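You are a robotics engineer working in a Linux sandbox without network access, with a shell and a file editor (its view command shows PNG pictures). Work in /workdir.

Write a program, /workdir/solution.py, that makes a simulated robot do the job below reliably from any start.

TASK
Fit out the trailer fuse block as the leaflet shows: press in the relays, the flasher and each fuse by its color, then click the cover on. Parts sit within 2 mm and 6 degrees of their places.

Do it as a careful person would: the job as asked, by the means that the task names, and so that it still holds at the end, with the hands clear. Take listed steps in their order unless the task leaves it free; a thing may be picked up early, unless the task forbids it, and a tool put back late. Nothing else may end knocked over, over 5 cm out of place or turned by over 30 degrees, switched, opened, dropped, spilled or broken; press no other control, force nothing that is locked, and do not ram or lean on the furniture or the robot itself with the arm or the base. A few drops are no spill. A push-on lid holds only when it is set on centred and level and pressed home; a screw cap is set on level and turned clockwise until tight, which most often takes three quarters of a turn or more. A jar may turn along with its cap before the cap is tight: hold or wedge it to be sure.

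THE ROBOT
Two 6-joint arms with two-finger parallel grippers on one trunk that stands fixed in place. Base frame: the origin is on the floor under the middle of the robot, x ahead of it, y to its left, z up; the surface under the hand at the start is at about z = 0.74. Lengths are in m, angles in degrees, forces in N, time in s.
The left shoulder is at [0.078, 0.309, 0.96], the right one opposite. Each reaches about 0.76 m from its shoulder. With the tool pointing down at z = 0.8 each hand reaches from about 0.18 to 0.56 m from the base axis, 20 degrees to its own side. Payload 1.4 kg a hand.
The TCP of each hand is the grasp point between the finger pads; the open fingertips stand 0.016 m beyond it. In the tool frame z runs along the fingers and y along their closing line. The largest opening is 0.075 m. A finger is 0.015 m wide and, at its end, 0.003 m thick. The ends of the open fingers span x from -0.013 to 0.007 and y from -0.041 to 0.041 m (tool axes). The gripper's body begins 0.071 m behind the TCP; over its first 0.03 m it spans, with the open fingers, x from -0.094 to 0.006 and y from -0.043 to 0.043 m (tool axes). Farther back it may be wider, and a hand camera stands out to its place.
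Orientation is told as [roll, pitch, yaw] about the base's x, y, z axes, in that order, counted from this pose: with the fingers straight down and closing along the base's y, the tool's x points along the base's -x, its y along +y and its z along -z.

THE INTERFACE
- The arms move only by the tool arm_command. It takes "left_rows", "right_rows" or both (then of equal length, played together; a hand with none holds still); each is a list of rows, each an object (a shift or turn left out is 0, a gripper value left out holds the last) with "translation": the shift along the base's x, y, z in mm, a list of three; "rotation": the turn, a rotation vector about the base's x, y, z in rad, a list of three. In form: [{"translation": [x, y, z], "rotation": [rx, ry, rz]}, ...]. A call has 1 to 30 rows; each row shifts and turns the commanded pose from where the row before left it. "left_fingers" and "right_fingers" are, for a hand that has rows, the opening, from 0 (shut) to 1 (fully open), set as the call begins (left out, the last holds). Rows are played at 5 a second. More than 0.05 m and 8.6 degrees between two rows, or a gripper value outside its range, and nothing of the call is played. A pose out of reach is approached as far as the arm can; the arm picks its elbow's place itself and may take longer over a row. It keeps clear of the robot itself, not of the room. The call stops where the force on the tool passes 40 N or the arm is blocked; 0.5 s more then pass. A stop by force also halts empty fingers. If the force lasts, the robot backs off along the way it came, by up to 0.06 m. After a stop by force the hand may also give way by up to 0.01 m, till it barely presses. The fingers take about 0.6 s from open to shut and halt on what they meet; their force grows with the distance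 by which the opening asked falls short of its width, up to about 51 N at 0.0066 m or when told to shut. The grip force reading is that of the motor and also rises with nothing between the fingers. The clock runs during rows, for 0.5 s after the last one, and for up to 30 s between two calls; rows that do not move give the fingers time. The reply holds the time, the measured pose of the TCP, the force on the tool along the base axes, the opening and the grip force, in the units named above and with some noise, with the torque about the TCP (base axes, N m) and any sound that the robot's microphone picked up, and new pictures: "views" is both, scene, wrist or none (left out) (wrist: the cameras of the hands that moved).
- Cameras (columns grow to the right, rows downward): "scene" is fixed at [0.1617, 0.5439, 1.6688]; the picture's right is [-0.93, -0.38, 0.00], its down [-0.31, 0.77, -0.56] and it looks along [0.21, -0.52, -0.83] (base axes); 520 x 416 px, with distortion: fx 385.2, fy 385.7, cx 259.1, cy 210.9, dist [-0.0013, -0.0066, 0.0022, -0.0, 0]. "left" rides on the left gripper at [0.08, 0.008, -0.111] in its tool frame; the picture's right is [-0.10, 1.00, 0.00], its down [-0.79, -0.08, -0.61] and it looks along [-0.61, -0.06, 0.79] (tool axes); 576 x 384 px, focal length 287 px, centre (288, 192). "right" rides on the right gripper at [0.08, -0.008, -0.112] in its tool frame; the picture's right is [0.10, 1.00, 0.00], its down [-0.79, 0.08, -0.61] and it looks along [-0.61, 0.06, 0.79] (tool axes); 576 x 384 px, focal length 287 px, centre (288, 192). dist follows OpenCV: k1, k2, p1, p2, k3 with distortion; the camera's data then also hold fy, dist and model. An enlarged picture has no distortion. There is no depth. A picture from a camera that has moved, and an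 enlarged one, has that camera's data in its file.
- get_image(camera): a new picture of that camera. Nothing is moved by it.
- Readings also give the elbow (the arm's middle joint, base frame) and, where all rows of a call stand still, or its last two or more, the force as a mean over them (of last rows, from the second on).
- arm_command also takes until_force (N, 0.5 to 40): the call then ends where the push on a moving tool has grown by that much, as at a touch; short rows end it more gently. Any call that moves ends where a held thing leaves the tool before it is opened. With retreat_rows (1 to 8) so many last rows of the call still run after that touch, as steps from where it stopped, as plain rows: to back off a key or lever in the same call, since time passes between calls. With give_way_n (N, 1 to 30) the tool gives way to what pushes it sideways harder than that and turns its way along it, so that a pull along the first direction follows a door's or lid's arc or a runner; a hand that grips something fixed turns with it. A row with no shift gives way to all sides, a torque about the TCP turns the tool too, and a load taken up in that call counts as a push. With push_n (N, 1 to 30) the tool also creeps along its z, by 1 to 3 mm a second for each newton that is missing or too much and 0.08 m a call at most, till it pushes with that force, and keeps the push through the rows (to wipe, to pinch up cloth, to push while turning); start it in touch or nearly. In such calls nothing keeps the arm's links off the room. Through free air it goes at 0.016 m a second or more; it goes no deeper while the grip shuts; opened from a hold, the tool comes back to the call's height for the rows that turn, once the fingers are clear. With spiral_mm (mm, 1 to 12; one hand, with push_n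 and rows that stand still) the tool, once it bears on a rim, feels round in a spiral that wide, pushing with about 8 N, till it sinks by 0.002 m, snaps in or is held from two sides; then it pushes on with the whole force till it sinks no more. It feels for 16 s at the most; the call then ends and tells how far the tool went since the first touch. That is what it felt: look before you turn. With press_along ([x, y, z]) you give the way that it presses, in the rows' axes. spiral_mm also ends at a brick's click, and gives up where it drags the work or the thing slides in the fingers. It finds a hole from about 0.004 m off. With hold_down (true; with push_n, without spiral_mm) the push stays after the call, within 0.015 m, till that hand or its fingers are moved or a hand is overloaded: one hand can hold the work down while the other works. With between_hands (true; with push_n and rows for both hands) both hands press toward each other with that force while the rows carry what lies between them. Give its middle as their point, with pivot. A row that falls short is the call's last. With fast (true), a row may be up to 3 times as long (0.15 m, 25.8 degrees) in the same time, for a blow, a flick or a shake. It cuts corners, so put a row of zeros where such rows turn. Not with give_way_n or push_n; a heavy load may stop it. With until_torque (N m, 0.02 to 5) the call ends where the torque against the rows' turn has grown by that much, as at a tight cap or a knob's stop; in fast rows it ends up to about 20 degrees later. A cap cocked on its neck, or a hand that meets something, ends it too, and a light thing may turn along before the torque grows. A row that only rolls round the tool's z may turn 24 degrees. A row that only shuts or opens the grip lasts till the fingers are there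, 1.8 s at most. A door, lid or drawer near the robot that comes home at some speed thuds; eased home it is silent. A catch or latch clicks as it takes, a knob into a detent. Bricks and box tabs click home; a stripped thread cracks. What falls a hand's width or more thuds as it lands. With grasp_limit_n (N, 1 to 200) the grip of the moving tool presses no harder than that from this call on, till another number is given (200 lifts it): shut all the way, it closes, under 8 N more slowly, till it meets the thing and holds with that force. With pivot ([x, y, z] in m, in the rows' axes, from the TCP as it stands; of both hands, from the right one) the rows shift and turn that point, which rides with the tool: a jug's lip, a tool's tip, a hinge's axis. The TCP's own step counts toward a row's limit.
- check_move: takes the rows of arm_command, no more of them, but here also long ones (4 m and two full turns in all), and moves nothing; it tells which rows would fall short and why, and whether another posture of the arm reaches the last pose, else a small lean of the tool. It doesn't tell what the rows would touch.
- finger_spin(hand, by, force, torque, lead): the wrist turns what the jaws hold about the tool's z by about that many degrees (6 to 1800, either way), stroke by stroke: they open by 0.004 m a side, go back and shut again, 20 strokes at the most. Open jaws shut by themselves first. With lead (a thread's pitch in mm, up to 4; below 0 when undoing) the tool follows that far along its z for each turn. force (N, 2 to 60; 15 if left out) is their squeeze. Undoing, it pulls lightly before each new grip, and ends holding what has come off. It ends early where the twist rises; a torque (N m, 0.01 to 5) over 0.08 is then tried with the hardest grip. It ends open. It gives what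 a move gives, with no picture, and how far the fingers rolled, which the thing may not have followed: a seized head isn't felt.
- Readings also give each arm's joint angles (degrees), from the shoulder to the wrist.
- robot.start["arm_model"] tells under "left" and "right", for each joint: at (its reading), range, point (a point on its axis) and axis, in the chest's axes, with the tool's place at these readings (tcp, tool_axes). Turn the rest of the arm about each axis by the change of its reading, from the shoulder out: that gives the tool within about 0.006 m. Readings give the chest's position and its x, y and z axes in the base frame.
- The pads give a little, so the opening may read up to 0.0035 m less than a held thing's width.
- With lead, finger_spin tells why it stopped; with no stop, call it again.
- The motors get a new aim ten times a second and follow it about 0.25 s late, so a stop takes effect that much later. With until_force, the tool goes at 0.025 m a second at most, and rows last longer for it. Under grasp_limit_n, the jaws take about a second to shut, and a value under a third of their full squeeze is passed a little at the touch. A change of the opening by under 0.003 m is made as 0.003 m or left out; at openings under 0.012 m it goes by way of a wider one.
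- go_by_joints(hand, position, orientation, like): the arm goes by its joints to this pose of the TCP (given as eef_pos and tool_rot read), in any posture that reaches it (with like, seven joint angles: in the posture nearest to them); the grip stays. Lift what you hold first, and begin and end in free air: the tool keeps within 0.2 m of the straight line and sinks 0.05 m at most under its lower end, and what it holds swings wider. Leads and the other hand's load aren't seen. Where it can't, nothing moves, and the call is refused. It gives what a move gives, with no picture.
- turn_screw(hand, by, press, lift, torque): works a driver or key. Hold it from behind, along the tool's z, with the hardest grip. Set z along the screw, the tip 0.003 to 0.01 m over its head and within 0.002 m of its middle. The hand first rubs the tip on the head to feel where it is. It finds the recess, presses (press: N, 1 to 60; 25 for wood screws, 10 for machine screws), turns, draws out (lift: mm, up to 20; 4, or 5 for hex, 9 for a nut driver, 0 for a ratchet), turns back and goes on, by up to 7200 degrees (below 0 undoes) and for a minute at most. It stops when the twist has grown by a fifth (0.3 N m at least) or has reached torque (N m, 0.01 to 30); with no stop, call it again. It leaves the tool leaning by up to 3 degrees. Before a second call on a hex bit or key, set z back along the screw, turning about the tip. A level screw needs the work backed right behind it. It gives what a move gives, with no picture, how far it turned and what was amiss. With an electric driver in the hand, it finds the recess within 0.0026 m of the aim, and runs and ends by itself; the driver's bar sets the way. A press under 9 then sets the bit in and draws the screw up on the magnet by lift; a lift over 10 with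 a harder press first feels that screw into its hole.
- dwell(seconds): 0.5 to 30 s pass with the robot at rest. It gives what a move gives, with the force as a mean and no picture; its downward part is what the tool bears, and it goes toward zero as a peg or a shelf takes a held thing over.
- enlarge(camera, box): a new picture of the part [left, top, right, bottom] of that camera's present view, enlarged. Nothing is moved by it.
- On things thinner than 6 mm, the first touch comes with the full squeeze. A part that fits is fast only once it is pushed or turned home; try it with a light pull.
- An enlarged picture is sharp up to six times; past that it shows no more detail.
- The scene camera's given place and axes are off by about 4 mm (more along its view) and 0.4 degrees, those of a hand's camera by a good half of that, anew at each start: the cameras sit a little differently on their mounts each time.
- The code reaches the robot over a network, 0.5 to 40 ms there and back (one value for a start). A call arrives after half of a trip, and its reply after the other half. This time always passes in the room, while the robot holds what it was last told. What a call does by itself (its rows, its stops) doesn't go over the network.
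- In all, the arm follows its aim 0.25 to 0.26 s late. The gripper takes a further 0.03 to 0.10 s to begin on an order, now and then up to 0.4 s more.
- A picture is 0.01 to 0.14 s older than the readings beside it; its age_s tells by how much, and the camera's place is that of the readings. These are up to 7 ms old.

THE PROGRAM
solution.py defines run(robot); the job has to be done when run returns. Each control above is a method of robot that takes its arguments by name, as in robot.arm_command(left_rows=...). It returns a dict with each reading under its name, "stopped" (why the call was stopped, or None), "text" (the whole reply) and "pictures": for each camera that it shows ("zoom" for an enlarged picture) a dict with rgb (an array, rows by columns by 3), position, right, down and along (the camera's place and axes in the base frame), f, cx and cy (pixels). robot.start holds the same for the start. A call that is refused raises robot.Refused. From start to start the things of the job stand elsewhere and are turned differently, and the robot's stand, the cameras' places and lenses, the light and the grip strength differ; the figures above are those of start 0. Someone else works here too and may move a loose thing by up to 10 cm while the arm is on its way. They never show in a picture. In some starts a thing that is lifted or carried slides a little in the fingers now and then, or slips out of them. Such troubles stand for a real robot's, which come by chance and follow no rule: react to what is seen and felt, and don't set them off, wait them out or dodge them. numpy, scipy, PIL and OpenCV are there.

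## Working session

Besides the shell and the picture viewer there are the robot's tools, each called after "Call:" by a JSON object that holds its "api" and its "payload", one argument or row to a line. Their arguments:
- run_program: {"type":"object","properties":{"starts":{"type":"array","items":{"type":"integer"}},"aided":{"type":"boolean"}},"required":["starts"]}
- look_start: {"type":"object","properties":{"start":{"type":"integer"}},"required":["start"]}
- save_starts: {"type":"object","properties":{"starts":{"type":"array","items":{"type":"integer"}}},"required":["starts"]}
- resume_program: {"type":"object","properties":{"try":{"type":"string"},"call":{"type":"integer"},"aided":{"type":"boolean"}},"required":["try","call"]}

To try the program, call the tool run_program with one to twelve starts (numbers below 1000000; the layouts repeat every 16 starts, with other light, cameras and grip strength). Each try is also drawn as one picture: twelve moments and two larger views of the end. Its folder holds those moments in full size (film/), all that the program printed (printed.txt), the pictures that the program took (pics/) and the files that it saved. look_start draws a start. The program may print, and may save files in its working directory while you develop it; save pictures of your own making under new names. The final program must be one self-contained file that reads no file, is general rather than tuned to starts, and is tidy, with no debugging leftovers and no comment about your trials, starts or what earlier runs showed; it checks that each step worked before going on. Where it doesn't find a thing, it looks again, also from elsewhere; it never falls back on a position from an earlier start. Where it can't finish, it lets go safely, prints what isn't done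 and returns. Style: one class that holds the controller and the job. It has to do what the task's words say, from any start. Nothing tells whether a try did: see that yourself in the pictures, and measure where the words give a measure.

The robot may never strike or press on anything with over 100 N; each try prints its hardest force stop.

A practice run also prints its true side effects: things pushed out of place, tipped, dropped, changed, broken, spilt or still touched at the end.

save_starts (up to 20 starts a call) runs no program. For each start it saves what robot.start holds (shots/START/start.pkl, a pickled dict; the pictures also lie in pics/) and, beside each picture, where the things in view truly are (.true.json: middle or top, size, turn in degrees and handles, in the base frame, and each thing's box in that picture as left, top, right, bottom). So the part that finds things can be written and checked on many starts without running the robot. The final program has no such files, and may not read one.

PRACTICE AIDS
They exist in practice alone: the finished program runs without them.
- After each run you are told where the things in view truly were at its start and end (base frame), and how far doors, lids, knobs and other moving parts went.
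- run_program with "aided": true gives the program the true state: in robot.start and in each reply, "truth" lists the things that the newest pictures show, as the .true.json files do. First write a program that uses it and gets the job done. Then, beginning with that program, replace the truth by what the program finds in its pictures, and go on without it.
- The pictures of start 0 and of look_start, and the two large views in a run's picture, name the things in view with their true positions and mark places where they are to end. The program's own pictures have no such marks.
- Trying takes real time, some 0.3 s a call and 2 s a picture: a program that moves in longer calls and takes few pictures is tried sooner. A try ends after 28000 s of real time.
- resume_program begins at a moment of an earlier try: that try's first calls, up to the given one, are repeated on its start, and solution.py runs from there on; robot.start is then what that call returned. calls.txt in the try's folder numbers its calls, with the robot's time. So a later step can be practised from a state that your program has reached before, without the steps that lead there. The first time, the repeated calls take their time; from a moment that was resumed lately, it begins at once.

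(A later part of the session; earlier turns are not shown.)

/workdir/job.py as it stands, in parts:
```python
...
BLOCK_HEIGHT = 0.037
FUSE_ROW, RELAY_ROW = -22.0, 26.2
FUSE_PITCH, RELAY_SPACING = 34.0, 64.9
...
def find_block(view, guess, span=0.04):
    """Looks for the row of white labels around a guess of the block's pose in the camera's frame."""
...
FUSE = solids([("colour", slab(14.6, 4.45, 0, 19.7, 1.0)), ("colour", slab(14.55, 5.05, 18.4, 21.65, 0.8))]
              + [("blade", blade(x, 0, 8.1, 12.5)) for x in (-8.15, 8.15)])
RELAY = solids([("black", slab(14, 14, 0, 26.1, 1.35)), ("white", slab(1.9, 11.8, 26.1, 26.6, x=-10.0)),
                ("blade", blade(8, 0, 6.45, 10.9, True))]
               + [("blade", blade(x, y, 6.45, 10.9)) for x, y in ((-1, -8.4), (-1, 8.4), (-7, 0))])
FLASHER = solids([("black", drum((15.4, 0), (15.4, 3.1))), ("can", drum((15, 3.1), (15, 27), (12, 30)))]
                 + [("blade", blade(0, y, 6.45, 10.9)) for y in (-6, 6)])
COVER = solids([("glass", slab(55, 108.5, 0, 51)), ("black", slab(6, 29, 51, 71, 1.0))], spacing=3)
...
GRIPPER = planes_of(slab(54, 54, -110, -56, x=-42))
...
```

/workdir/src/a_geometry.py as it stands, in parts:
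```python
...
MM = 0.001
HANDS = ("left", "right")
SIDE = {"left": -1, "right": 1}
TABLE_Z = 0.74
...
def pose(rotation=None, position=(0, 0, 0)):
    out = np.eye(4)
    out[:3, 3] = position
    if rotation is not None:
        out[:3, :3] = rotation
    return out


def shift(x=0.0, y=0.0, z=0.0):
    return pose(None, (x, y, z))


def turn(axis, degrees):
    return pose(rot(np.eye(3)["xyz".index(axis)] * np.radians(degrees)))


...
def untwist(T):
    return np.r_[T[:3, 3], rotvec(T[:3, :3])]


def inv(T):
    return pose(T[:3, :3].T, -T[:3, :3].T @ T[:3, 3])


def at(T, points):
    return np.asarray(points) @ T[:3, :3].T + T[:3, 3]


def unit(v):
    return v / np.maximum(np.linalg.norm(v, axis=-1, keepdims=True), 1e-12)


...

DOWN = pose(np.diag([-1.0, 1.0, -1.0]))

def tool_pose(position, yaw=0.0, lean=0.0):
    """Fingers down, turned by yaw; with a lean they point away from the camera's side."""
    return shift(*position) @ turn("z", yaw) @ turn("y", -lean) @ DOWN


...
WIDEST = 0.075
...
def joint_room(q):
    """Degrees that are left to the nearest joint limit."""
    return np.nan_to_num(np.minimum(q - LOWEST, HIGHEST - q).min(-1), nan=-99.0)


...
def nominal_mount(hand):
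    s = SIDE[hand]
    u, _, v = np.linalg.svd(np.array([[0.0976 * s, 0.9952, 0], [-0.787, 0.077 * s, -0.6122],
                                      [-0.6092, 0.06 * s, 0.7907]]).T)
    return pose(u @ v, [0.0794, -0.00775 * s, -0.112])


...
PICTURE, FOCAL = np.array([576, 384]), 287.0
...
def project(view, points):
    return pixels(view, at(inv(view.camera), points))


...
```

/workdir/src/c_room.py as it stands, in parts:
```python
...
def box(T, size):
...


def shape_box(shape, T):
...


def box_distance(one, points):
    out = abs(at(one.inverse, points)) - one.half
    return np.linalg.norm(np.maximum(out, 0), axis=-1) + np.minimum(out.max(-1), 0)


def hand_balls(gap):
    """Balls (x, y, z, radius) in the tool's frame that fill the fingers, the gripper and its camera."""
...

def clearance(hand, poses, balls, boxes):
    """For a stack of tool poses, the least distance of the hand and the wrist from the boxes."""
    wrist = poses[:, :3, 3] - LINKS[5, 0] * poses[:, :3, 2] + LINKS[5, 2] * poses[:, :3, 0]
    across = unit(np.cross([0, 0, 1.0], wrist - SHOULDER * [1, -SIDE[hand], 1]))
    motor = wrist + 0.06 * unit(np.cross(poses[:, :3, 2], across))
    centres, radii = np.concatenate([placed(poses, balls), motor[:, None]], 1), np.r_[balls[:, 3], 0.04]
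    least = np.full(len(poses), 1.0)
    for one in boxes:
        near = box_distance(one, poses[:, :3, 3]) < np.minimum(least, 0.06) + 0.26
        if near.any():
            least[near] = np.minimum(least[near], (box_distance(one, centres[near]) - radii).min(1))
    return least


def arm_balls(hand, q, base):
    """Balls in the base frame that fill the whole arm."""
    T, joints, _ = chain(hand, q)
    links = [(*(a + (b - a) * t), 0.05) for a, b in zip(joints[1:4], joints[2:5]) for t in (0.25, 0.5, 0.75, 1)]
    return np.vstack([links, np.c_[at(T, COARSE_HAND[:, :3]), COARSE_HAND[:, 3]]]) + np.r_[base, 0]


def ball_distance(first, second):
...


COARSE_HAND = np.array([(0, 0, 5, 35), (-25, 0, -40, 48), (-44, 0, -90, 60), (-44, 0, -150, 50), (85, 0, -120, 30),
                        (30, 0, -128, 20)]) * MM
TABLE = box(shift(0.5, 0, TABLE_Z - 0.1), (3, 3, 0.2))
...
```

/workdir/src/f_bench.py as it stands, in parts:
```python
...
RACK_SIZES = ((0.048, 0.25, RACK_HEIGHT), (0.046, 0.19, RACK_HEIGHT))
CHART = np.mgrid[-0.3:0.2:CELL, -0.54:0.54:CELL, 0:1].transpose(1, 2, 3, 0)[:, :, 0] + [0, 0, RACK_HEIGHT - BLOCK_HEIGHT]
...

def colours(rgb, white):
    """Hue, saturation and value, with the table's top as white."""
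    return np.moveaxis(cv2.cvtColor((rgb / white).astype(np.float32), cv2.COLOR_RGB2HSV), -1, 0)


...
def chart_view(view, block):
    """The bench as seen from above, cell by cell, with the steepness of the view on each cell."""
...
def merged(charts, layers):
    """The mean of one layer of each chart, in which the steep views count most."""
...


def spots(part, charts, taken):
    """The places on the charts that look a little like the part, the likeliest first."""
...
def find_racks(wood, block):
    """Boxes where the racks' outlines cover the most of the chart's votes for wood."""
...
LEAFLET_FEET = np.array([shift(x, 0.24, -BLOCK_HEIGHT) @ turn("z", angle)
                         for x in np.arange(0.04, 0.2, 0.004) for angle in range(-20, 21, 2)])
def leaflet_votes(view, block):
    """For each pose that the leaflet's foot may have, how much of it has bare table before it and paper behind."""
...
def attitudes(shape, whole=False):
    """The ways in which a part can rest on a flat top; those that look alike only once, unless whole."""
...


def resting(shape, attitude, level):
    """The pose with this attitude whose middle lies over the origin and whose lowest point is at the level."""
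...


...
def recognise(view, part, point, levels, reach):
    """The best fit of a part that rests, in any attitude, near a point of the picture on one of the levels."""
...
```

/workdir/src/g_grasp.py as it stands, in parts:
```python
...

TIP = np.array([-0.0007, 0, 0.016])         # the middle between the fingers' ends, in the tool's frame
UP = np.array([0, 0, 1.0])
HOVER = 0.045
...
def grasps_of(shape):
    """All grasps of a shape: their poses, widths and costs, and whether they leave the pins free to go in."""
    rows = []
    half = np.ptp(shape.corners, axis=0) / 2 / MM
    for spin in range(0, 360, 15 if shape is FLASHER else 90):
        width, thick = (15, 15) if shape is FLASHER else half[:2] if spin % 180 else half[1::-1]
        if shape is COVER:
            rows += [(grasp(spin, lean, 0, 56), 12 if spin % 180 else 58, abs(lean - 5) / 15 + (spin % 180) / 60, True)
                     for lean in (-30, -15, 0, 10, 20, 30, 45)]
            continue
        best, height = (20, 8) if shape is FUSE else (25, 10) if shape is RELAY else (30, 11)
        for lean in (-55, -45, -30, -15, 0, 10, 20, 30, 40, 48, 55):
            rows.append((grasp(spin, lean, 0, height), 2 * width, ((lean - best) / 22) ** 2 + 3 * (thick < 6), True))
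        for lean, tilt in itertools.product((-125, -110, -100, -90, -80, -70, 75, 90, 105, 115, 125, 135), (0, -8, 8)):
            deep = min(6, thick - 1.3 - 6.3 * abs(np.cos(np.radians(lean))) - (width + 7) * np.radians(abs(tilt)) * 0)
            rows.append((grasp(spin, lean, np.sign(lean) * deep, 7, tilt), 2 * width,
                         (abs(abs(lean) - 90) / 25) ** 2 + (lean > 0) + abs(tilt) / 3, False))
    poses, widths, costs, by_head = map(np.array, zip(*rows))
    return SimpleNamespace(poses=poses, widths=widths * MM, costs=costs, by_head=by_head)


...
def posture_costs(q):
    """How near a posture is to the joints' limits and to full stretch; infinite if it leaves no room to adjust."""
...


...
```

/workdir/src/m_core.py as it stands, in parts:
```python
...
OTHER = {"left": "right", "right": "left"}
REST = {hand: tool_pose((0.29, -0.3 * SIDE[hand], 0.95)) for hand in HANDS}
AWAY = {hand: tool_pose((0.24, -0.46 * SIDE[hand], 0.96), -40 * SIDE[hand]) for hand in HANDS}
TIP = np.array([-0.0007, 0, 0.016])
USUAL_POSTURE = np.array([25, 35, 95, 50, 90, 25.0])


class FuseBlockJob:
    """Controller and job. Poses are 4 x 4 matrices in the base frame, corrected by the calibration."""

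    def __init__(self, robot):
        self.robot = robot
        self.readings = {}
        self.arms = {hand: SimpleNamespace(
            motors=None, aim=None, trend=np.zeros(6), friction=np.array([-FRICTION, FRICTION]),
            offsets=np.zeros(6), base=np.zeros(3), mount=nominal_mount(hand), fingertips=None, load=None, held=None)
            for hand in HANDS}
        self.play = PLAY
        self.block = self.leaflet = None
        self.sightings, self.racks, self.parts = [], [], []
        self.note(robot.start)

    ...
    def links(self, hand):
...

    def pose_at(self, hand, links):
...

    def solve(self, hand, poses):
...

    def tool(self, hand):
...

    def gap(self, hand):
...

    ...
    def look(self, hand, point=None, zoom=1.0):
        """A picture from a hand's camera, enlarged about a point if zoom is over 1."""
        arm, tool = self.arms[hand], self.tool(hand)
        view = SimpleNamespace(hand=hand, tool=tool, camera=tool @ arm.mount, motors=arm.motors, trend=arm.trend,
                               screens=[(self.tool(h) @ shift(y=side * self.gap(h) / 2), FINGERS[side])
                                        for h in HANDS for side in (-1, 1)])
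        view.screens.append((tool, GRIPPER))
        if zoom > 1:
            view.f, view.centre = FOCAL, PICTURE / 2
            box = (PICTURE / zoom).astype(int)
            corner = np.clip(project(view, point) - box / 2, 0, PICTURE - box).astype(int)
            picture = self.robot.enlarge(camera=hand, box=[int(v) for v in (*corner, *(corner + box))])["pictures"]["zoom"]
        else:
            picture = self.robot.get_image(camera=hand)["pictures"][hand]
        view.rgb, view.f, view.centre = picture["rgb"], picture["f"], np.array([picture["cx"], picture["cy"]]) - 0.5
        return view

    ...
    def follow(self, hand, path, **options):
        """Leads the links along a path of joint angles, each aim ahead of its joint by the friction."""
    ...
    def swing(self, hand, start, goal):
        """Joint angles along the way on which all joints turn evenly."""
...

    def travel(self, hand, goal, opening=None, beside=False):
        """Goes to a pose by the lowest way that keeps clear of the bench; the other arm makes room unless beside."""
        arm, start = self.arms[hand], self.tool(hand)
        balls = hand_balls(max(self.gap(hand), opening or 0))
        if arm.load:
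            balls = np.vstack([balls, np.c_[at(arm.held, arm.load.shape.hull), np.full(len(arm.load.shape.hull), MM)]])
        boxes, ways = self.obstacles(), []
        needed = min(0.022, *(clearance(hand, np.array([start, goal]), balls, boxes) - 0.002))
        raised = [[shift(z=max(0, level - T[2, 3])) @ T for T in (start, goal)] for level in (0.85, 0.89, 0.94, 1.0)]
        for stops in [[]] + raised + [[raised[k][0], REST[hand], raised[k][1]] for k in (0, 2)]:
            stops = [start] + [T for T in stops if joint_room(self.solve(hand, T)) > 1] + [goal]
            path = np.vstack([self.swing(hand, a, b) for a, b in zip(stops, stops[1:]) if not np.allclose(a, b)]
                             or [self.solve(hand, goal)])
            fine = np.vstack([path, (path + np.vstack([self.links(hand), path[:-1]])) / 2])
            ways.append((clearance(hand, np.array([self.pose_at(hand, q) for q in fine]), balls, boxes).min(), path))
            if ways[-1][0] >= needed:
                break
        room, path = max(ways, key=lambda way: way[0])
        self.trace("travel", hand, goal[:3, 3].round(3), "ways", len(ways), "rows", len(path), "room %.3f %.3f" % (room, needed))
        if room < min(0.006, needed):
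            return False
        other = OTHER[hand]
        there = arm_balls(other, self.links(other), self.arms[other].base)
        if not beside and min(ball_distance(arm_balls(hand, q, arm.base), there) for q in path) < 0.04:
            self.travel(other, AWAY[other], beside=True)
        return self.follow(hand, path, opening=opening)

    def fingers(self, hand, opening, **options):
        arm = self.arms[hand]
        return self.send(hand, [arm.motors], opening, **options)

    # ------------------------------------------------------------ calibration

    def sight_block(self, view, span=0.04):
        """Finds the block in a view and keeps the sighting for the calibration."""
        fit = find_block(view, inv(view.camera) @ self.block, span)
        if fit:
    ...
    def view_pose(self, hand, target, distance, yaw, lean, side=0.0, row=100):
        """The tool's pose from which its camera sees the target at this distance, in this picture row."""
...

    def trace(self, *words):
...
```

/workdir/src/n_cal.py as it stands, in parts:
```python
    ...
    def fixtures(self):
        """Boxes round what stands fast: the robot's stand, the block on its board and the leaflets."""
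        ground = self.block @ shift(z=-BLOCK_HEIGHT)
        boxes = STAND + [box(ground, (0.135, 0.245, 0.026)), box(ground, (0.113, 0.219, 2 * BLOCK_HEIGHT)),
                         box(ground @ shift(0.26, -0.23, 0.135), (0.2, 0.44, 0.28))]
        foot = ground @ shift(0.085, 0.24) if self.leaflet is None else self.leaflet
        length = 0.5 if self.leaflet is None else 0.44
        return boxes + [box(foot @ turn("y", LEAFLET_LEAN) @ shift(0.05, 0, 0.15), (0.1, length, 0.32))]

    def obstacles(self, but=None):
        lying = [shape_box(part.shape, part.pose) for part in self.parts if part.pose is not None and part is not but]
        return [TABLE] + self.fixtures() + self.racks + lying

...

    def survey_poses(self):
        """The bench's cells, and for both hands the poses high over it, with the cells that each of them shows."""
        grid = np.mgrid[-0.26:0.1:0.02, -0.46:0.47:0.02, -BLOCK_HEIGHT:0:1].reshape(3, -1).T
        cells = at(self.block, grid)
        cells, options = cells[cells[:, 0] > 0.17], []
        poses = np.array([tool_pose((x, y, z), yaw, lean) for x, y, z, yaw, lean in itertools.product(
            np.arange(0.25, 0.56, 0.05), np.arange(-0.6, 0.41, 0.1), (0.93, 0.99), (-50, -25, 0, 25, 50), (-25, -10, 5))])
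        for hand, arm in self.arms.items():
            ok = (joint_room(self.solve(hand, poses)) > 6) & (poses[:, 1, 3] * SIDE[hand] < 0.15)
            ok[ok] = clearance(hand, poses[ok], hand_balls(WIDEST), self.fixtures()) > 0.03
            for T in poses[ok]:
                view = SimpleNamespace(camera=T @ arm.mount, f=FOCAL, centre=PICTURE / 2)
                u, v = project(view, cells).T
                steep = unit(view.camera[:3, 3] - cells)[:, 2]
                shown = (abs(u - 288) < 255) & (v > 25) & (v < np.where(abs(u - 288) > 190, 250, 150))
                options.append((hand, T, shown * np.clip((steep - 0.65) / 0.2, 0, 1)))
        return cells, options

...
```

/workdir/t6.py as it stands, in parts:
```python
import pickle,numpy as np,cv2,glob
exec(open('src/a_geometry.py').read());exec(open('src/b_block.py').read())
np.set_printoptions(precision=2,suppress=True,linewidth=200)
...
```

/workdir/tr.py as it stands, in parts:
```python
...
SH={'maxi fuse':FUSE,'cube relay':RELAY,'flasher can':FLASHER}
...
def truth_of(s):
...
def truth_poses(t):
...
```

```bash
cd /workdir && python3 - <<'E'
s=open('src/g_grasp.py').read()
s=s.replace("thick - 1.3 - 6.3 * abs(np.cos(np.radians(lean))) - (width + 7) * np.radians(abs(tilt)) * 0)","thick - 1.6 - 6.3 * abs(np.cos(np.radians(lean))) - (width + 6) * np.radians(abs(tilt)))")
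open('src/g_grasp.py','w').write(s)

s=open('src/m_core.py').read()
s=s.replace('TIP = np.array([-0.0007, 0, 0.016])\n','')
s=s.replace('''USUAL_POSTURE = np.array([25, 35, 95, 50, 90, 25.0])
''','''USUAL_POSTURE = np.array([25, 35, 95, 50, 90, 25.0])
FUSE_SLOTS = ("yellow", "green", "red", "orange", "blue", "purple")     # from left to right
CONVINCING = 0.33                                                       # the rating from which a fit is believed
Setback = InterruptedError


def parts_list():
    """The parts in the leaflet's order, each with its seat in the block's frame."""
    rows = [("left relay", RELAY, None, RELAY_ROW, RELAY_SPACING), ("right relay", RELAY, None, RELAY_ROW, -RELAY_SPACING),
            ("flasher", FLASHER, None, RELAY_ROW, 0)]
    rows += [(f"{colour} fuse", FUSE, colour, FUSE_ROW, (2.5 - FUSE_SLOTS.index(colour)) * FUSE_PITCH)
             for colour in ("red", "green", "yellow", "purple", "blue", "orange")]
    return [SimpleNamespace(name=name, shape=shape, colour=colour, seat=shift(x * MM, y * MM), pose=None, last_seen=None,
                            seated=False, misses=np.zeros(len(shape.grasps.costs)))
            for name, shape, colour, x, y in rows + [("cover", COVER, None, 0, 0)]]
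''')
s=s.replace('''            offsets=np.zeros(6), base=np.zeros(3), mount=nominal_mount(hand), fingertips=None, load=None, held=None)
''','''            offsets=np.zeros(6), base=np.zeros(3), mount=nominal_mount(hand), fingertips=None, white=np.full(3, 150.0),
            load=None, held=None)
''')
s=s.replace("self.sightings, self.racks, self.parts = [], [], []","self.sightings, self.racks, self.parts = [], [], parts_list()")
s=s.replace('''motors=arm.motors, trend=arm.trend,
                               screens=''','''motors=arm.motors, trend=arm.trend,
                               white=arm.white, screens=''').replace('''                                        for h in HANDS for side in (-1, 1)])
        view.screens.append((tool, GRIPPER))''','''                                                         for h in HANDS for side in (-1, 1)])
        view.screens += [(self.tool(h), GRIPPER) for h in HANDS]''')
a=s.index('    def travel('); b=s.index('    def fingers(')
s=s[:a]+'''    def travel(self, hand, goal, opening=None, beside=False):
        """Goes to a pose by the lowest way that keeps clear of the bench. The other arm makes room, unless beside."""
        arm, other, start = self.arms[hand], OTHER[hand], self.tool(hand)
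        balls = hand_balls(max(self.gap(hand), opening or 0))
        if arm.load:
            balls = np.vstack([balls, placed_balls(arm.held, arm.load.shape)])
        boxes, there = self.obstacles(), self.arm_balls(other, self.links(other))

        def apart(path):
            return min(ball_distance(self.arm_balls(hand, q), there) for q in path)

        def room_on(path):
            room = clearance(hand, np.array([self.pose_at(hand, q) for q in path]), balls, boxes).min()
            return min(room, apart(path) + 0.01) if beside else room

        needed, ways = min(0.022, room_on([self.links(hand), self.solve(hand, goal)]) - 0.003), []
        raised = [[shift(z=max(0, level - T[2, 3])) @ T for T in (start, goal)] for level in (0.85, 0.89, 0.94, 1.0)]
        for stops in [[]] + raised + [[raised[k][0], via[hand], raised[k][1]] for via in (REST, AWAY) for k in (0, 2)]:
            stops = [start] + [T for T in stops if joint_room(self.solve(hand, T)) > 1] + [goal]
            path = np.vstack([self.swing(hand, a, b) for a, b in zip(stops, stops[1:]) if not np.allclose(a, b)]
                             or [self.solve(hand, goal)])
            ways.append((room_on(np.vstack([path, (path + np.vstack([self.links(hand), path[:-1]])) / 2])), path))
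            if ways[-1][0] >= needed:
                break
        room, path = max(ways, key=lambda way: way[0])
        self.trace("travel", hand, goal[:3, 3].round(3), "ways", len(ways), "rows", len(path), "room %.3f %.3f" % (room, needed))
        if room < min(0.006, needed):
            return False
        if not beside and apart(path) < 0.04:
            self.travel(other, AWAY[other], beside=True)
        return self.follow(hand, path, opening=opening)

    def arm_balls(self, hand, links):
        return arm_balls(hand, links, self.arms[hand].base)

'''+s[b:]
open('src/m_core.py','w').write(s)

s=open('src/c_room.py').read()
s=s.replace('''def clearance(''','''def placed_balls(T, shape):
    """Small balls on a shape's outer corners."""
    return np.c_[at(T, shape.hull), np.full(len(shape.hull), MM)]


def clearance(''')
s=s.replace('''def box_distance(''','''def screen_of(one):
    return one.pose, np.c_[np.vstack([np.eye(3), -np.eye(3)]), -np.tile(one.half, 2)]


def box_distance(''')
open('src/c_room.py','w').write(s)

s=open('src/n_cal.py').read()
s=s[:s.index('    def survey_poses(self)')].rstrip()+'\n'
open('src/n_cal.py','w').write(s)

open('src/o_search.py','w').write('''
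    # ------------------------------------------------------------ finding the parts

    def survey(self, near=None, skew=0):
        """Looks over the bench from above, or over the part of it near a point. Gives the views and their charts."""
        cells = at(self.block, np.mgrid[-0.24:0.13:0.02, -0.46:0.47:0.02, -BLOCK_HEIGHT:0:1].reshape(3, -1).T)
        cells = cells[(cells[:, 0] > 0.17) & (near is None or np.linalg.norm((cells - near)[:, :2], axis=1) < 0.14)]
        poses = np.array([tool_pose((x, y, z), yaw + skew, lean) for x, y, z, yaw, lean in itertools.product(
            np.arange(0.25, 0.56, 0.05), np.arange(-0.6, 0.41, 0.1), (0.93, 0.99), range(-50, 51, 25), (-25, -10, 5))])
        options, shown = [], []
        for hand, arm in self.arms.items():
            ok = (joint_room(self.solve(hand, poses)) > 6) & (poses[:, 1, 3] * SIDE[hand] < 0.15)
            ok[ok] = clearance(hand, poses[ok], hand_balls(WIDEST), self.fixtures()) > 0.03
            for T in poses[ok]:
                view = SimpleNamespace(camera=T @ arm.mount, f=FOCAL, centre=PICTURE / 2)
                options.append((hand, T))
                shown.append(well_placed(project(view, cells))
                             * np.clip((unit(view.camera[:3, 3] - cells)[:, 2] - 0.65) / 0.2, 0, 1))
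        shown, covered, views = np.array(shown), np.zeros(len(cells)), []
        for _ in range(14):
            gain = np.maximum(shown - covered, 0).sum(1)
            if gain.max() < 0.012 * len(cells) + 3:
                break
            here = {hand: self.tool(hand)[:3, 3] for hand in HANDS}
            best = (gain / [1 + 2 * np.linalg.norm(T[:3, 3] - here[hand]) for hand, T in options]).argmax()
            hand, T = options[best]
            if self.travel(hand, T, WIDEST):
                views.append(self.look(hand))
                covered = np.maximum(covered, shown[best])
            shown[best] = 0
        charts = [(view, chart_view(view, self.block)) for view in views]
        for hand, arm in self.arms.items():
            whites = [seen.white for view, seen in charts if seen and view.hand == hand]
            arm.white = np.median(whites, axis=0) if whites else arm.white
        return views, [seen for _, seen in charts if seen]

    def learn_bench(self):
        """Finds the racks, the leaflet and the parts."""
        views, charts = self.survey()
        self.racks = find_racks(merged(charts, [np.where(seen.wood, 1, -0.5 * seen.bare) for seen in charts]), self.block)
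        votes = sum(leaflet_votes(view, self.block) for view in views)
        self.leaflet = self.block @ LEAFLET_FEET[votes.argmax()] if votes.max() > 25 else None
        self.trace("bench", [mm(inv(self.block) @ r.pose) for r in self.racks], votes.max(), mm(LEAFLET_FEET[votes.argmax()]))
        self.follow_leads(self.parts, charts, 8)

    def search(self, part):
        """Looks for a part near where it was last seen, then all over the bench from other places."""
        for near, skew in ((part.last_seen, 0), (None, 12), (None, -12)):
            self.follow_leads([one for one in self.parts if one.pose is None], self.survey(near, skew)[1], 1)
            self.follow_leads([part], self.charts, 10)
            if part.pose is not None:
                return
        raise LookupError(f"the {part.name} is nowhere to be seen")

    def follow_leads(self, parts, charts, most):
        """Looks closely at the likeliest places of each missing part, until it is found."""
        self.charts, cells = charts, at(self.block, CHART)
        for part in sorted(parts, key=lambda one: [one.shape is s for s in (FLASHER, RELAY, FUSE)]):
            boxes = self.obstacles()[1:] if part.shape is FLASHER else [
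                one for one in self.obstacles()[1:] if not any(one is rack for rack in self.racks)]
            taken = np.any([box_distance(one, cells) < 0.012 for one in boxes], axis=0)
            for k, place in enumerate(spots(part, charts, taken)[:most] if charts and part.pose is None else ()):
                if self.examine(part, at(self.block, place), k):
                    break

    def viewpoint(self, target, distance, variety=0):
        """The hand and its pose that look down on the target most steeply, the present pose if that will do."""
        choices = np.array(list(itertools.product(distance + np.arange(4) * 0.05, range(-90, 91, 15), range(-25, 36, 12))))
        best = (np.inf, None, None)
        for hand, arm in self.arms.items():
            now = self.tool(hand)
            poses = np.array([self.view_pose(hand, target, *choice, row=95) for choice in choices] + [now])
            way = (poses @ arm.mount)[:, :3, 3] - target
            cost = (5 * abs(0.92 - unit(way)[:, 2]) + 5 * abs(np.linalg.norm(way, axis=1) - distance)
                    + np.r_[0.45 + abs(choices[:, 1] - 40 * np.sin(2 * variety)) / 200, variety % 3 == 2]
                    + np.linalg.norm(poses[:, :3, 3] - now[:3, 3], axis=1))
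            view = SimpleNamespace(camera=now @ arm.mount, f=FOCAL, centre=PICTURE / 2)
            ok = (joint_room(self.solve(hand, poses)) > 5) & (arm.load is None)
            ok[-1] &= well_placed(project(view, target + np.array([[-1, -1, 0], [-1, 1, 0], [1, -1, 0], [1, 1, 0]])
                                          * (distance - 0.1) / 3)).all()
            ok[ok] = clearance(hand, poses[ok], hand_balls(WIDEST), self.obstacles()) > 0.02
            if ok.any() and cost[ok].min() < best[0]:
                best = cost[ok].min(), hand, poses[ok][cost[ok].argmin()]
        return best[1:]

    def look_for(self, hand, part, point, reach, block=None):
        """A picture that frames a part near a point, and knows what else may hide it."""
        block = self.block if block is None else block
        size = np.linalg.norm(part.shape.corners - part.shape.middle, axis=1).max()
        distance = np.linalg.norm((self.tool(hand) @ self.arms[hand].mount)[:3, 3] - point)
        view = self.look(hand, point, min(6, 0.6 * distance / (size + reach)))
        if part.shape is not COVER:
            view.screens += [screen_of(one) for one in self.racks + [block_box(block)]]
            view.screens += [(block @ one.seat if one.seated else one.pose, one.shape.planes[int(one.shape is FLASHER)])
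                             for one in self.parts if one is not part and one.pose is not None and one.shape is not COVER]
        return view

    def levels_at(self, point):
        """The heights of the tops on which a thing near this point may rest."""
        tops = [one for one in self.racks + self.fixtures()[3:5] if box_distance(one, [*point[:2], TABLE_Z]) < 0.012]
        return [TABLE_Z] + [one.pose[2, 3] + one.half[2] for one in tops]

    def identify(self, hand, part, point, reach):
        """Notes the part's pose if the hand's camera shows it resting near the point."""
        fit = recognise(self.look_for(hand, part, point, reach), part, point, self.levels_at(point), reach)
        self.trace("identify", part.name, hand, point.round(3), fit and (round(fit.rating, 2), mm(fit.pose)))
        others = [at(one.pose, one.shape.middle) for one in self.parts if one is not part and one.pose is not None]
        if not fit or fit.rating < CONVINCING or any(np.linalg.norm(at(fit.pose, part.shape.middle) - other) < 0.012
                                                     for other in others):
            return False
        part.pose, part.last_seen = fit.pose, fit.pose[:3, 3]
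        return True

    def examine(self, part, point, variety=0):
        hand, T = self.viewpoint(point, 0.36 if part.shape is COVER else 0.22, variety)
        if hand is None or not (np.allclose(T, self.tool(hand)) or self.travel(hand, T, WIDEST)):
            return False
        return self.identify(hand, part, point, 0.07 if part.shape is COVER else 0.028)
''')

open('src/p_plan.py','w').write('''
    # ------------------------------------------------------------ planning

    def stance_costs(self, hand, part, poses, widths):
        """For tool poses that hold the part: their costs, infinite if they can't be had, and the fingers' openings."""
        raised, boxes = shift(z=HOVER) @ poses, self.obstacles(but=part)
        costs = np.maximum(posture_costs(self.solve(hand, poses)), posture_costs(self.solve(hand, raised)))
        slack, openings = np.zeros(len(poses)), np.zeros(len(poses))
        for width in np.unique(widths):
            index = np.flatnonzero(np.isfinite(costs) & (widths == width))
            balls = hand_balls(width + 0.009)
            index = index[clearance(hand, poses[index], balls, [TABLE]) > 0]
            index = index[clearance(hand, raised[index], balls, boxes) > 0.002]
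            for margin in (0.007, 0.0045, 0.0025):
                free = np.minimum(clearance(hand, poses[index], hand_balls(width + 2 * margin), boxes) + 2 * MM, margin)
                better = index[free > slack[index]]
                slack[better], openings[better] = free[free > slack[index]], width + 2 * margin
                index = index[free < margin]
        return np.where(slack > 0.5 * MM, costs + 0.007 / np.maximum(slack, 1e-4) - 1, np.inf), openings

    def grasp_costs(self, hand, part, place, only=True):
        """The costs and the openings of all grasps of the part, were it at this place."""
        grasps = part.shape.grasps
        index = np.flatnonzero(only & ((place @ grasps.poses)[:, 2, 2] < -0.45))
        costs, openings = np.full(len(grasps.costs), np.inf), grasps.widths + 0.009
        costs[index], openings[index] = self.stance_costs(hand, part, place @ grasps.poses[index], grasps.widths[index])
        return costs + part.misses, openings

    def seat_costs(self, part):
        grasps = part.shape.grasps
        return self.grasp_costs("right", part, self.block @ part.seat, grasps.by_head)[0] + grasps.costs

    def giving_poses(self):
        """Poses of the left hand, over the middle of the bench, in which it may offer a part; with their costs."""
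        poses = np.array([shift(x, y, z) @ turn("z", yaw) @ turn("y", lean) @ turn("x", roll) @ DOWN
                          for x, y, z, yaw, lean, roll in itertools.product(
                              np.arange(0.3, 0.5, 0.045), np.arange(-0.14, 0.13, 0.065), (0.84, 0.9),
                              range(-180, 180, 15), range(-60, 61, 20), (-30, 0, 30))
                          if x > self.block[0, 3] - 0.19])
        costs = 3 * posture_costs(self.solve("left", poses)) + 10 * (poses[:, 2, 3] - 0.84)
        ok = costs < 2.5
        ok[ok] = clearance("left", poses[ok], hand_balls(0.045), self.obstacles()) > 0.025
        return poses[ok], costs[ok]

    def plan_meeting(self, part, held, width, seat_costs, offers):
        """How the left hand, holding the part so, can give it to the right: (cost, its pose, the right's grasp)."""
        grasps, best = part.shape.grasps, (np.inf, None, None)
        giver, boxes = hand_balls(width), self.obstacles()
        giver[:, :3] = at(inv(held), giver[:, :3])
        for k in np.argsort(seat_costs)[:min(40, np.isfinite(seat_costs).sum())]:
            taker = hand_balls(grasps.widths[k] + 0.012)
            apart = ball_distance(giver, np.c_[at(grasps.poses[k], taker[:, :3]), taker[:, 3]])
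            if seat_costs[k] > best[0] or apart < 1.5 * MM:
                continue
            ways = np.array([offers[0] @ held @ shift(z=back) @ grasps.poses[k] for back in (0, 2 * HOVER)])
            q = self.solve("right", ways)
            costs = seat_costs[k] + 0.004 / apart + offers[1] + 3 * posture_costs(q).max(0)
            index = np.argsort(costs)[:min(60, (costs < best[0]).sum())]
            for i in index[np.minimum(*(clearance("right", way[index], taker, boxes) for way in ways)) > 0.02]:
                left = self.arm_balls("left", self.solve("left", offers[0][i]))
                right = self.arm_balls("right", q[0, i])
                if min(ball_distance(left[:ARM_BALLS], right), ball_distance(left, right[:ARM_BALLS])) > 0.02:
                    best = costs[i], offers[0][i], k
                    break
        return best

    def router(self, part):
        """A function that gives, for a place, the best (cost, hand, grasp, opening) that leads on to the seat."""
        grasps, seat_costs, meetings = part.shape.grasps, self.seat_costs(part), {}
        offers = None if part.shape is COVER else self.giving_poses()

        def route(place):
            costs, openings = self.grasp_costs("right", part, place, np.isfinite(seat_costs))
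            k = (costs + seat_costs).argmin()
            best = costs[k] + seat_costs[k], "right", k, openings[k]
            costs, openings = self.grasp_costs("left", part, place, offers is not None)
            costs += grasps.costs + 2
            for k in np.argsort(costs)[:8]:
                if costs[k] < best[0]:
                    if k not in meetings:
                        meetings[k] = self.plan_meeting(part, inv(grasps.poses[k]), grasps.widths[k], seat_costs, offers)[0]
                    best = min(best, (costs[k] + meetings[k], "left", k, openings[k]))
            return best
        return route

    def free_places(self, part):
        """A few points of the bench before the block, each well clear of all things."""
        grid = at(self.block, np.mgrid[-0.19:0.03:0.015, -0.3:0.41:0.015, -BLOCK_HEIGHT:0:1].reshape(3, -1).T)
        room = np.min([box_distance(one, grid) for one in self.obstacles(but=part)], axis=0)
        room = np.where(grid[:, 0] > 0.26, room - (0.08 if part.shape is COVER else 0), 0)
        places = []
        for wish in ((0.37, -0.02), (0.33, 0.12), (0.42, -0.14), (0.36, -0.3)):
            merit = np.minimum(room, 0.06) - 0.15 * np.linalg.norm(grid[:, :2] - wish, axis=1) - (room < 0.032)
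            if merit.max() > -0.5 and all(np.linalg.norm(grid[merit.argmax()] - place) > 0.03 for place in places):
                places.append(grid[merit.argmax()])
        return places

    def plan_staging(self, hand, part, held, width, route):
        """Where the hand can set the part down so that it gets on from there: (cost, place, opening)."""
        shape = part.shape
        rests = [resting(shape, attitude, 0) for attitude in attitudes(shape, whole=True)]
        rests = [T for T in rests if abs(T[2, 2]) < 0.5 and (shape is not FUSE or abs(T[2, 1]) > 0.5)
                 or T[2, 2] > 0.5 and (shape is RELAY or shape is COVER)]
        places = np.array([shift(*point) @ turn("z", yaw) @ rest for point in self.free_places(part)
                           for yaw in range(0, 360, 30) for rest in rests if (rest @ inv(held))[2, 2] < -0.45])
        if len(places) == 0:
            return np.inf, None, None
        poses = shift(z=MM) @ places @ inv(held)
        costs, openings = self.stance_costs(hand, part, poses, np.full(len(poses), width))
        costs += 2 * (1 + poses[:, 2, 2])
        costs[[clearance_of(shape, place, self.obstacles(but=part)) < 0.006 for place in places]] = np.inf
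        index = np.flatnonzero(costs < min(costs.min() + 2, 99))
        options = [(costs[k] + route(places[k])[0], k) for k in index[::len(index) // 40 + 1]]
        cost, k = min(options, default=(np.inf, 0))
        return cost, places[k], openings[k]

    def plan_pick(self, part):
        """The best (cost, hand, grasp, opening) for a resting part, if need be only to set it down elsewhere."""
        grasps, route = part.shape.grasps, self.router(part)
        best = route(part.pose)
        for hand in HANDS if best[0] > STAGING else ():
            costs, openings = self.grasp_costs(hand, part, part.pose)
            costs += np.minimum(grasps.costs, 2 + 0.3 * grasps.costs) + STAGING - 4
            for k in np.argsort(costs)[:3]:
                if costs[k] + 4 < best[0]:
                    onward = self.plan_staging(hand, part, inv(grasps.poses[k]), grasps.widths[k], route)[0]
                    best = min(best, (costs[k] + onward, hand, k, openings[k]))
        return best
''')
s=open('src/c_room.py').read()
s=s.replace('''def arm_balls(''','''def clearance_of(shape, T, boxes):
    """The least distance of a part from the boxes."""
    own = shape_box(shape, T)
    points = at(own.pose, np.mgrid[-1:1:5j, -1:1:9j, -1:1:3j].reshape(3, -1).T * own.half)
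    return min(box_distance(one, points).min() for one in boxes)


def block_box(block):
    return box(block @ shift(z=-BLOCK_HEIGHT), (0.113, 0.219, 2 * BLOCK_HEIGHT))


def arm_balls(''').replace('COARSE_HAND = np','ARM_BALLS = 12\nCOARSE_HAND = np')
open('src/c_room.py','w').write(s)
s=open('src/n_cal.py').read()
s=s.replace("box(ground, (0.113, 0.219, 2 * BLOCK_HEIGHT))","block_box(self.block)").replace("return [TABLE] + self.fixtures() + self.racks + lying","return self.fixtures() + self.racks + lying")
open('src/n_cal.py','w').write(s)
s=open('src/o_search.py').read()
s=s.replace("self.obstacles()[1:]","self.obstacles()").replace("hand_balls(WIDEST), self.obstacles()) > 0.02","hand_balls(WIDEST), [TABLE] + self.obstacles()) > 0.02")
open('src/o_search.py','w').write(s)
s=open('src/p_plan.py').read()
s=s.replace("hand_balls(0.045), self.obstacles())","hand_balls(0.045), [TABLE] + self.obstacles())").replace("giver, boxes = hand_balls(width), self.obstacles()","giver, boxes = hand_balls(width), [TABLE] + self.obstacles()")
open('src/p_plan.py','w').write(s)
s=open('src/m_core.py').read()
s=s.replace("boxes, there = self.obstacles(), self","boxes, there = [TABLE] + self.obstacles(), self").replace("Setback = ","STAGING = 9                                                             # the cost of setting a part down on its way\nSetback = ")
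open('src/m_core.py','w').write(s)
s=open('src/f_bench.py').read()
s=s.replace('''def colours(''','''def well_placed(uv):
    """Whether pixels of a wide view lie inside it and beside the open fingers."""
    aside = abs(uv[..., 0] - 288)
    return (aside < 255) & (uv[..., 1] > 25) & (uv[..., 1] < np.where(aside > 190, 250, 150))


def colours(''')
open('src/f_bench.py','w').write(s)
s=open('src/a_geometry.py').read()
s=s.replace('''DOWN = pose(''','''def mm(T):  # trace
    return (untwist(T) * np.r_[[1000] * 3, [57.3] * 3]).round(1).tolist()  # trace


DOWN = pose(''')
open('src/a_geometry.py','w').write(s)
E
./build.sh; cat > t27.py <<'E'
from tr import *
import time,sys
def fake(s):
    """a job object with the true layout"""
    d=[d for d in sorted(glob.glob('runs/01[47]_*')) if int(d.split('start')[1])%16==s]
    th=truth_of(s); rob=SimpleNamespace(start=pickle.load(open(f'shots/{s}/start.pkl','rb')))
    j=FuseBlockJob(rob)
    k={0:3,1:1,2:3,3:0,4:1,5:2,6:1,7:1,8:1,9:4,10:1,11:1,12:0,13:2,14:0,15:4}
    B=BL[s]; j.block=shift(*B,.777); j.leaflet=j.block@shift(.14,.24,-.037)
    j.racks=[box(j.block@shift(x,y,-.028),sz) for (x,y),sz in zip(((-.135,.24),(-.015,.266)),RACK_SIZES)]
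    for t in th:
        if 'leaf' in t['name']: continue
        sh=SH.get(t['name'],COVER); p=[p for p in j.parts if p.shape is sh and p.pose is None][0]
        p.all=[shift(*t['centre'][:2],.74)@turn('z',t['yaw']+90)] if sh is COVER else truth_poses(t)
        p.pose=p.all[0]
    return j
BL={}
for d in glob.glob('runs/01[457]_*/state_end.pkl'):
    S=pickle.load(open(d,'rb')); 
    if S.get('block') is not None: BL[int(d.split('start')[1].split('/')[0])%16]=(round((S['block'][0,3]-.396)/.05)*.05+.396,round((S['block'][1,3]+.08)/.05)*.05-.08)
if __name__=='__main__':
  print(sorted(BL))
  for s in map(int,sys.argv[1:]):
    j=fake(s); o=[]; t0=time.time()
    for p in j.parts:
        r=[]
        for T in p.all[:2] if p.shape is not RELAY else p.all:
            p.pose=T; c=j.plan_pick(p); r.append('%.0f%s'%(c[0],c[1][0]))
        o.append(p.name[:2]+':'+','.join(r)); p.pose=j.block@p.seat; p.seated=True
    print(s,*o,'%.0fs'%(time.time()-t0),flush=True)
E
python3 t27.py 0 1
```

```text
[0, 1, 2, 3, 4, 5, 6, 7, 9, 12, 14, 15]
0 le:6l,5l,5l,8l ri:1r fl:8l,12r re:0r gr:4l,7l ye:12r,8l pu:4l,7l bl:6l,5l or:0r co:7r 40s
1 le:6l,5l,4l,6l ri:4l,5l,4l,4l fl:8l,8r re:10l,6l gr:4l,7l ye:0r pu:5l,4l bl:9l,7l or:5l,4l co:2r 74s
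```

```bash
cd /workdir && python3 - <<'E'
from t27 import *
for s in (8,10,11,13):
    st=pickle.load(open(f'shots/{s}/start.pkl','rb'))
    for cam in('right','left'):
        p=st['pictures'][cam]; v=SimpleNamespace(rgb=p['rgb'],f=p['f'],centre=np.array([p['cx'],p['cy']])-.5,camera=pose(np.array([p['right'],p['down'],p['along']]).T,p['position']))
        f=find_block(v,inv(v.camera)@shift(.47,-.17,.777),.2)
        if f: print(s,cam,(v.camera@f.pose)[:3,3])
print(BL)
E
```

```text
8 right [ 0.462 -0.162  0.786]
10 right [ 0.499 -0.184  0.778]
13 right [ 0.512 -0.125  0.788]
13 left [ 0.483 -0.15   0.793]
{12: (0.396, -0.13), 1: (0.496, -0.13), 9: (0.5960000000000001, -0.28), 7: (0.496, -0.13), 15: (0.5960000000000001, -0.23000000000000004), 4: (0.446, -0.08), 0: (0.546, -0.23000000000000004), 6: (0.446, -0.18), 5: (0.496, -0.18), 2: (0.546, -0.08), 14: (0.396, -0.23000000000000004), 3: (0.446, -0.28)}
```

```bash
cd /workdir && sed -i 's/^BL={}/BL={8:(.446,-.18),10:(.496,-.18),13:(.496,-.13),11:(.496,-.18)}/; s/^  print(sorted(BL))//' t27.py && cp job.py /tmp/job_a.py && (OMP_NUM_THREADS=1 OPENBLAS_NUM_THREADS=1 nohup python3 t27.py 2 3 4 5 6 7 8 > /tmp/pl1.txt 2>&1 &) ; (OMP_NUM_THREADS=1 OPENBLAS_NUM_THREADS=1 nohup python3 t27.py 9 10 11 12 13 14 15 > /tmp/pl2.txt 2>&1 &) ; sleep 5
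grep -v "^#" runs/013_start3/trace.txt | head -5; grep -E "tip|snap" runs/013_start3/trace.txt | cut -c1-150 | head -24
```

```text
#5 t63.1 tip 16 [-0.88  0.49 15.96  0.33 -0.09  0.  ]
#6 t63.9 tip 11 [ 0.7   1.99 11.98  0.27 -0.38  0.29]
#8 t64.8 tip 7 [ 0.01 -0.48  6.85 -0.24 -0.14  0.1 ]
#10 t65.6 tip 3 [-0.56 -0.89  2.2  -0.1   0.21  0.01]
#11 t66.3 tip 0 [ 0.51 -0.3   1.71 -0.06  0.01  0.04]
#12 t67.0 tip -3 [ 0.09 -0.05  1.13 -0.04  0.01  0.05]
#13 t67.8 tip -6 [-0.64 -0.05 -0.7  -0.04 -0.09  0.05]
#14 t68.7 F 2 tip [-1.17 -0.25 -1.27 -0.02 -0.04  0.05]
#15 t69.6 F 4 tip [-1.44 -0.67 -3.6  -0.02 -0.19 -0.05]
#17 t70.5 F 6 tip [-1.43 -0.42 -4.74 -0.07 -0.39  0.04]
#18 t71.4 F 8 tip [-1.75 -0.26 -5.77 -0.02 -0.39  0.05]
#19 t72.4 F 10 tip [-1.78 -0.61 -6.65  0.02 -0.49 -0.04]
#21 t73.3 F 12 tip [ -2.11  -0.69 -10.79  -0.02  -0.6   -0.05]
#21 t73.3     lag [-0.02  3.44  2.65  0.46 -0.3   0.05] tau [ 0.05 -4.88 -3.6  -0.56 -0.06  0.04] F [ 1.7  0.2 13.9] gap 0.0079 ['heard: snap']
#22 t74.2 F 14 tip [ -2.13  -0.69 -11.32  -0.02  -0.6   -0.05]
#23 t75.2 F 16 tip [ -2.31  -0.52 -11.43   0.02  -0.55  -0.03]
#25 t76.1 F 20 tip [ -3.69  -0.5  -12.33   0.03  -0.35   0.02]
#26 t77.0 F 25 tip [ -7.36  -0.09 -16.83  -0.     0.44   0.01]
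#27 t77.9 F 30 tip [ -8.12  -0.52 -17.62  -0.02   0.59  -0.01]
#29 t79.1 F 0 tip [-1.08 -0.47 -9.89 -0.01 -0.79 -0.06]
#31 t80.0 F -1 tip [-0.57  0.07 -8.81  0.04 -0.89  0.  ]
#32 t80.9 F -2 tip [-0.36  0.18 -8.4   0.04 -0.94  0.05]
#33 t81.8 F -3 tip [-0.24  0.18 -8.3   0.04 -0.99  0.05]
#34 t82.8 F -4 tip [-0.14  0.28 -8.2   0.04 -0.99  0.05]
```

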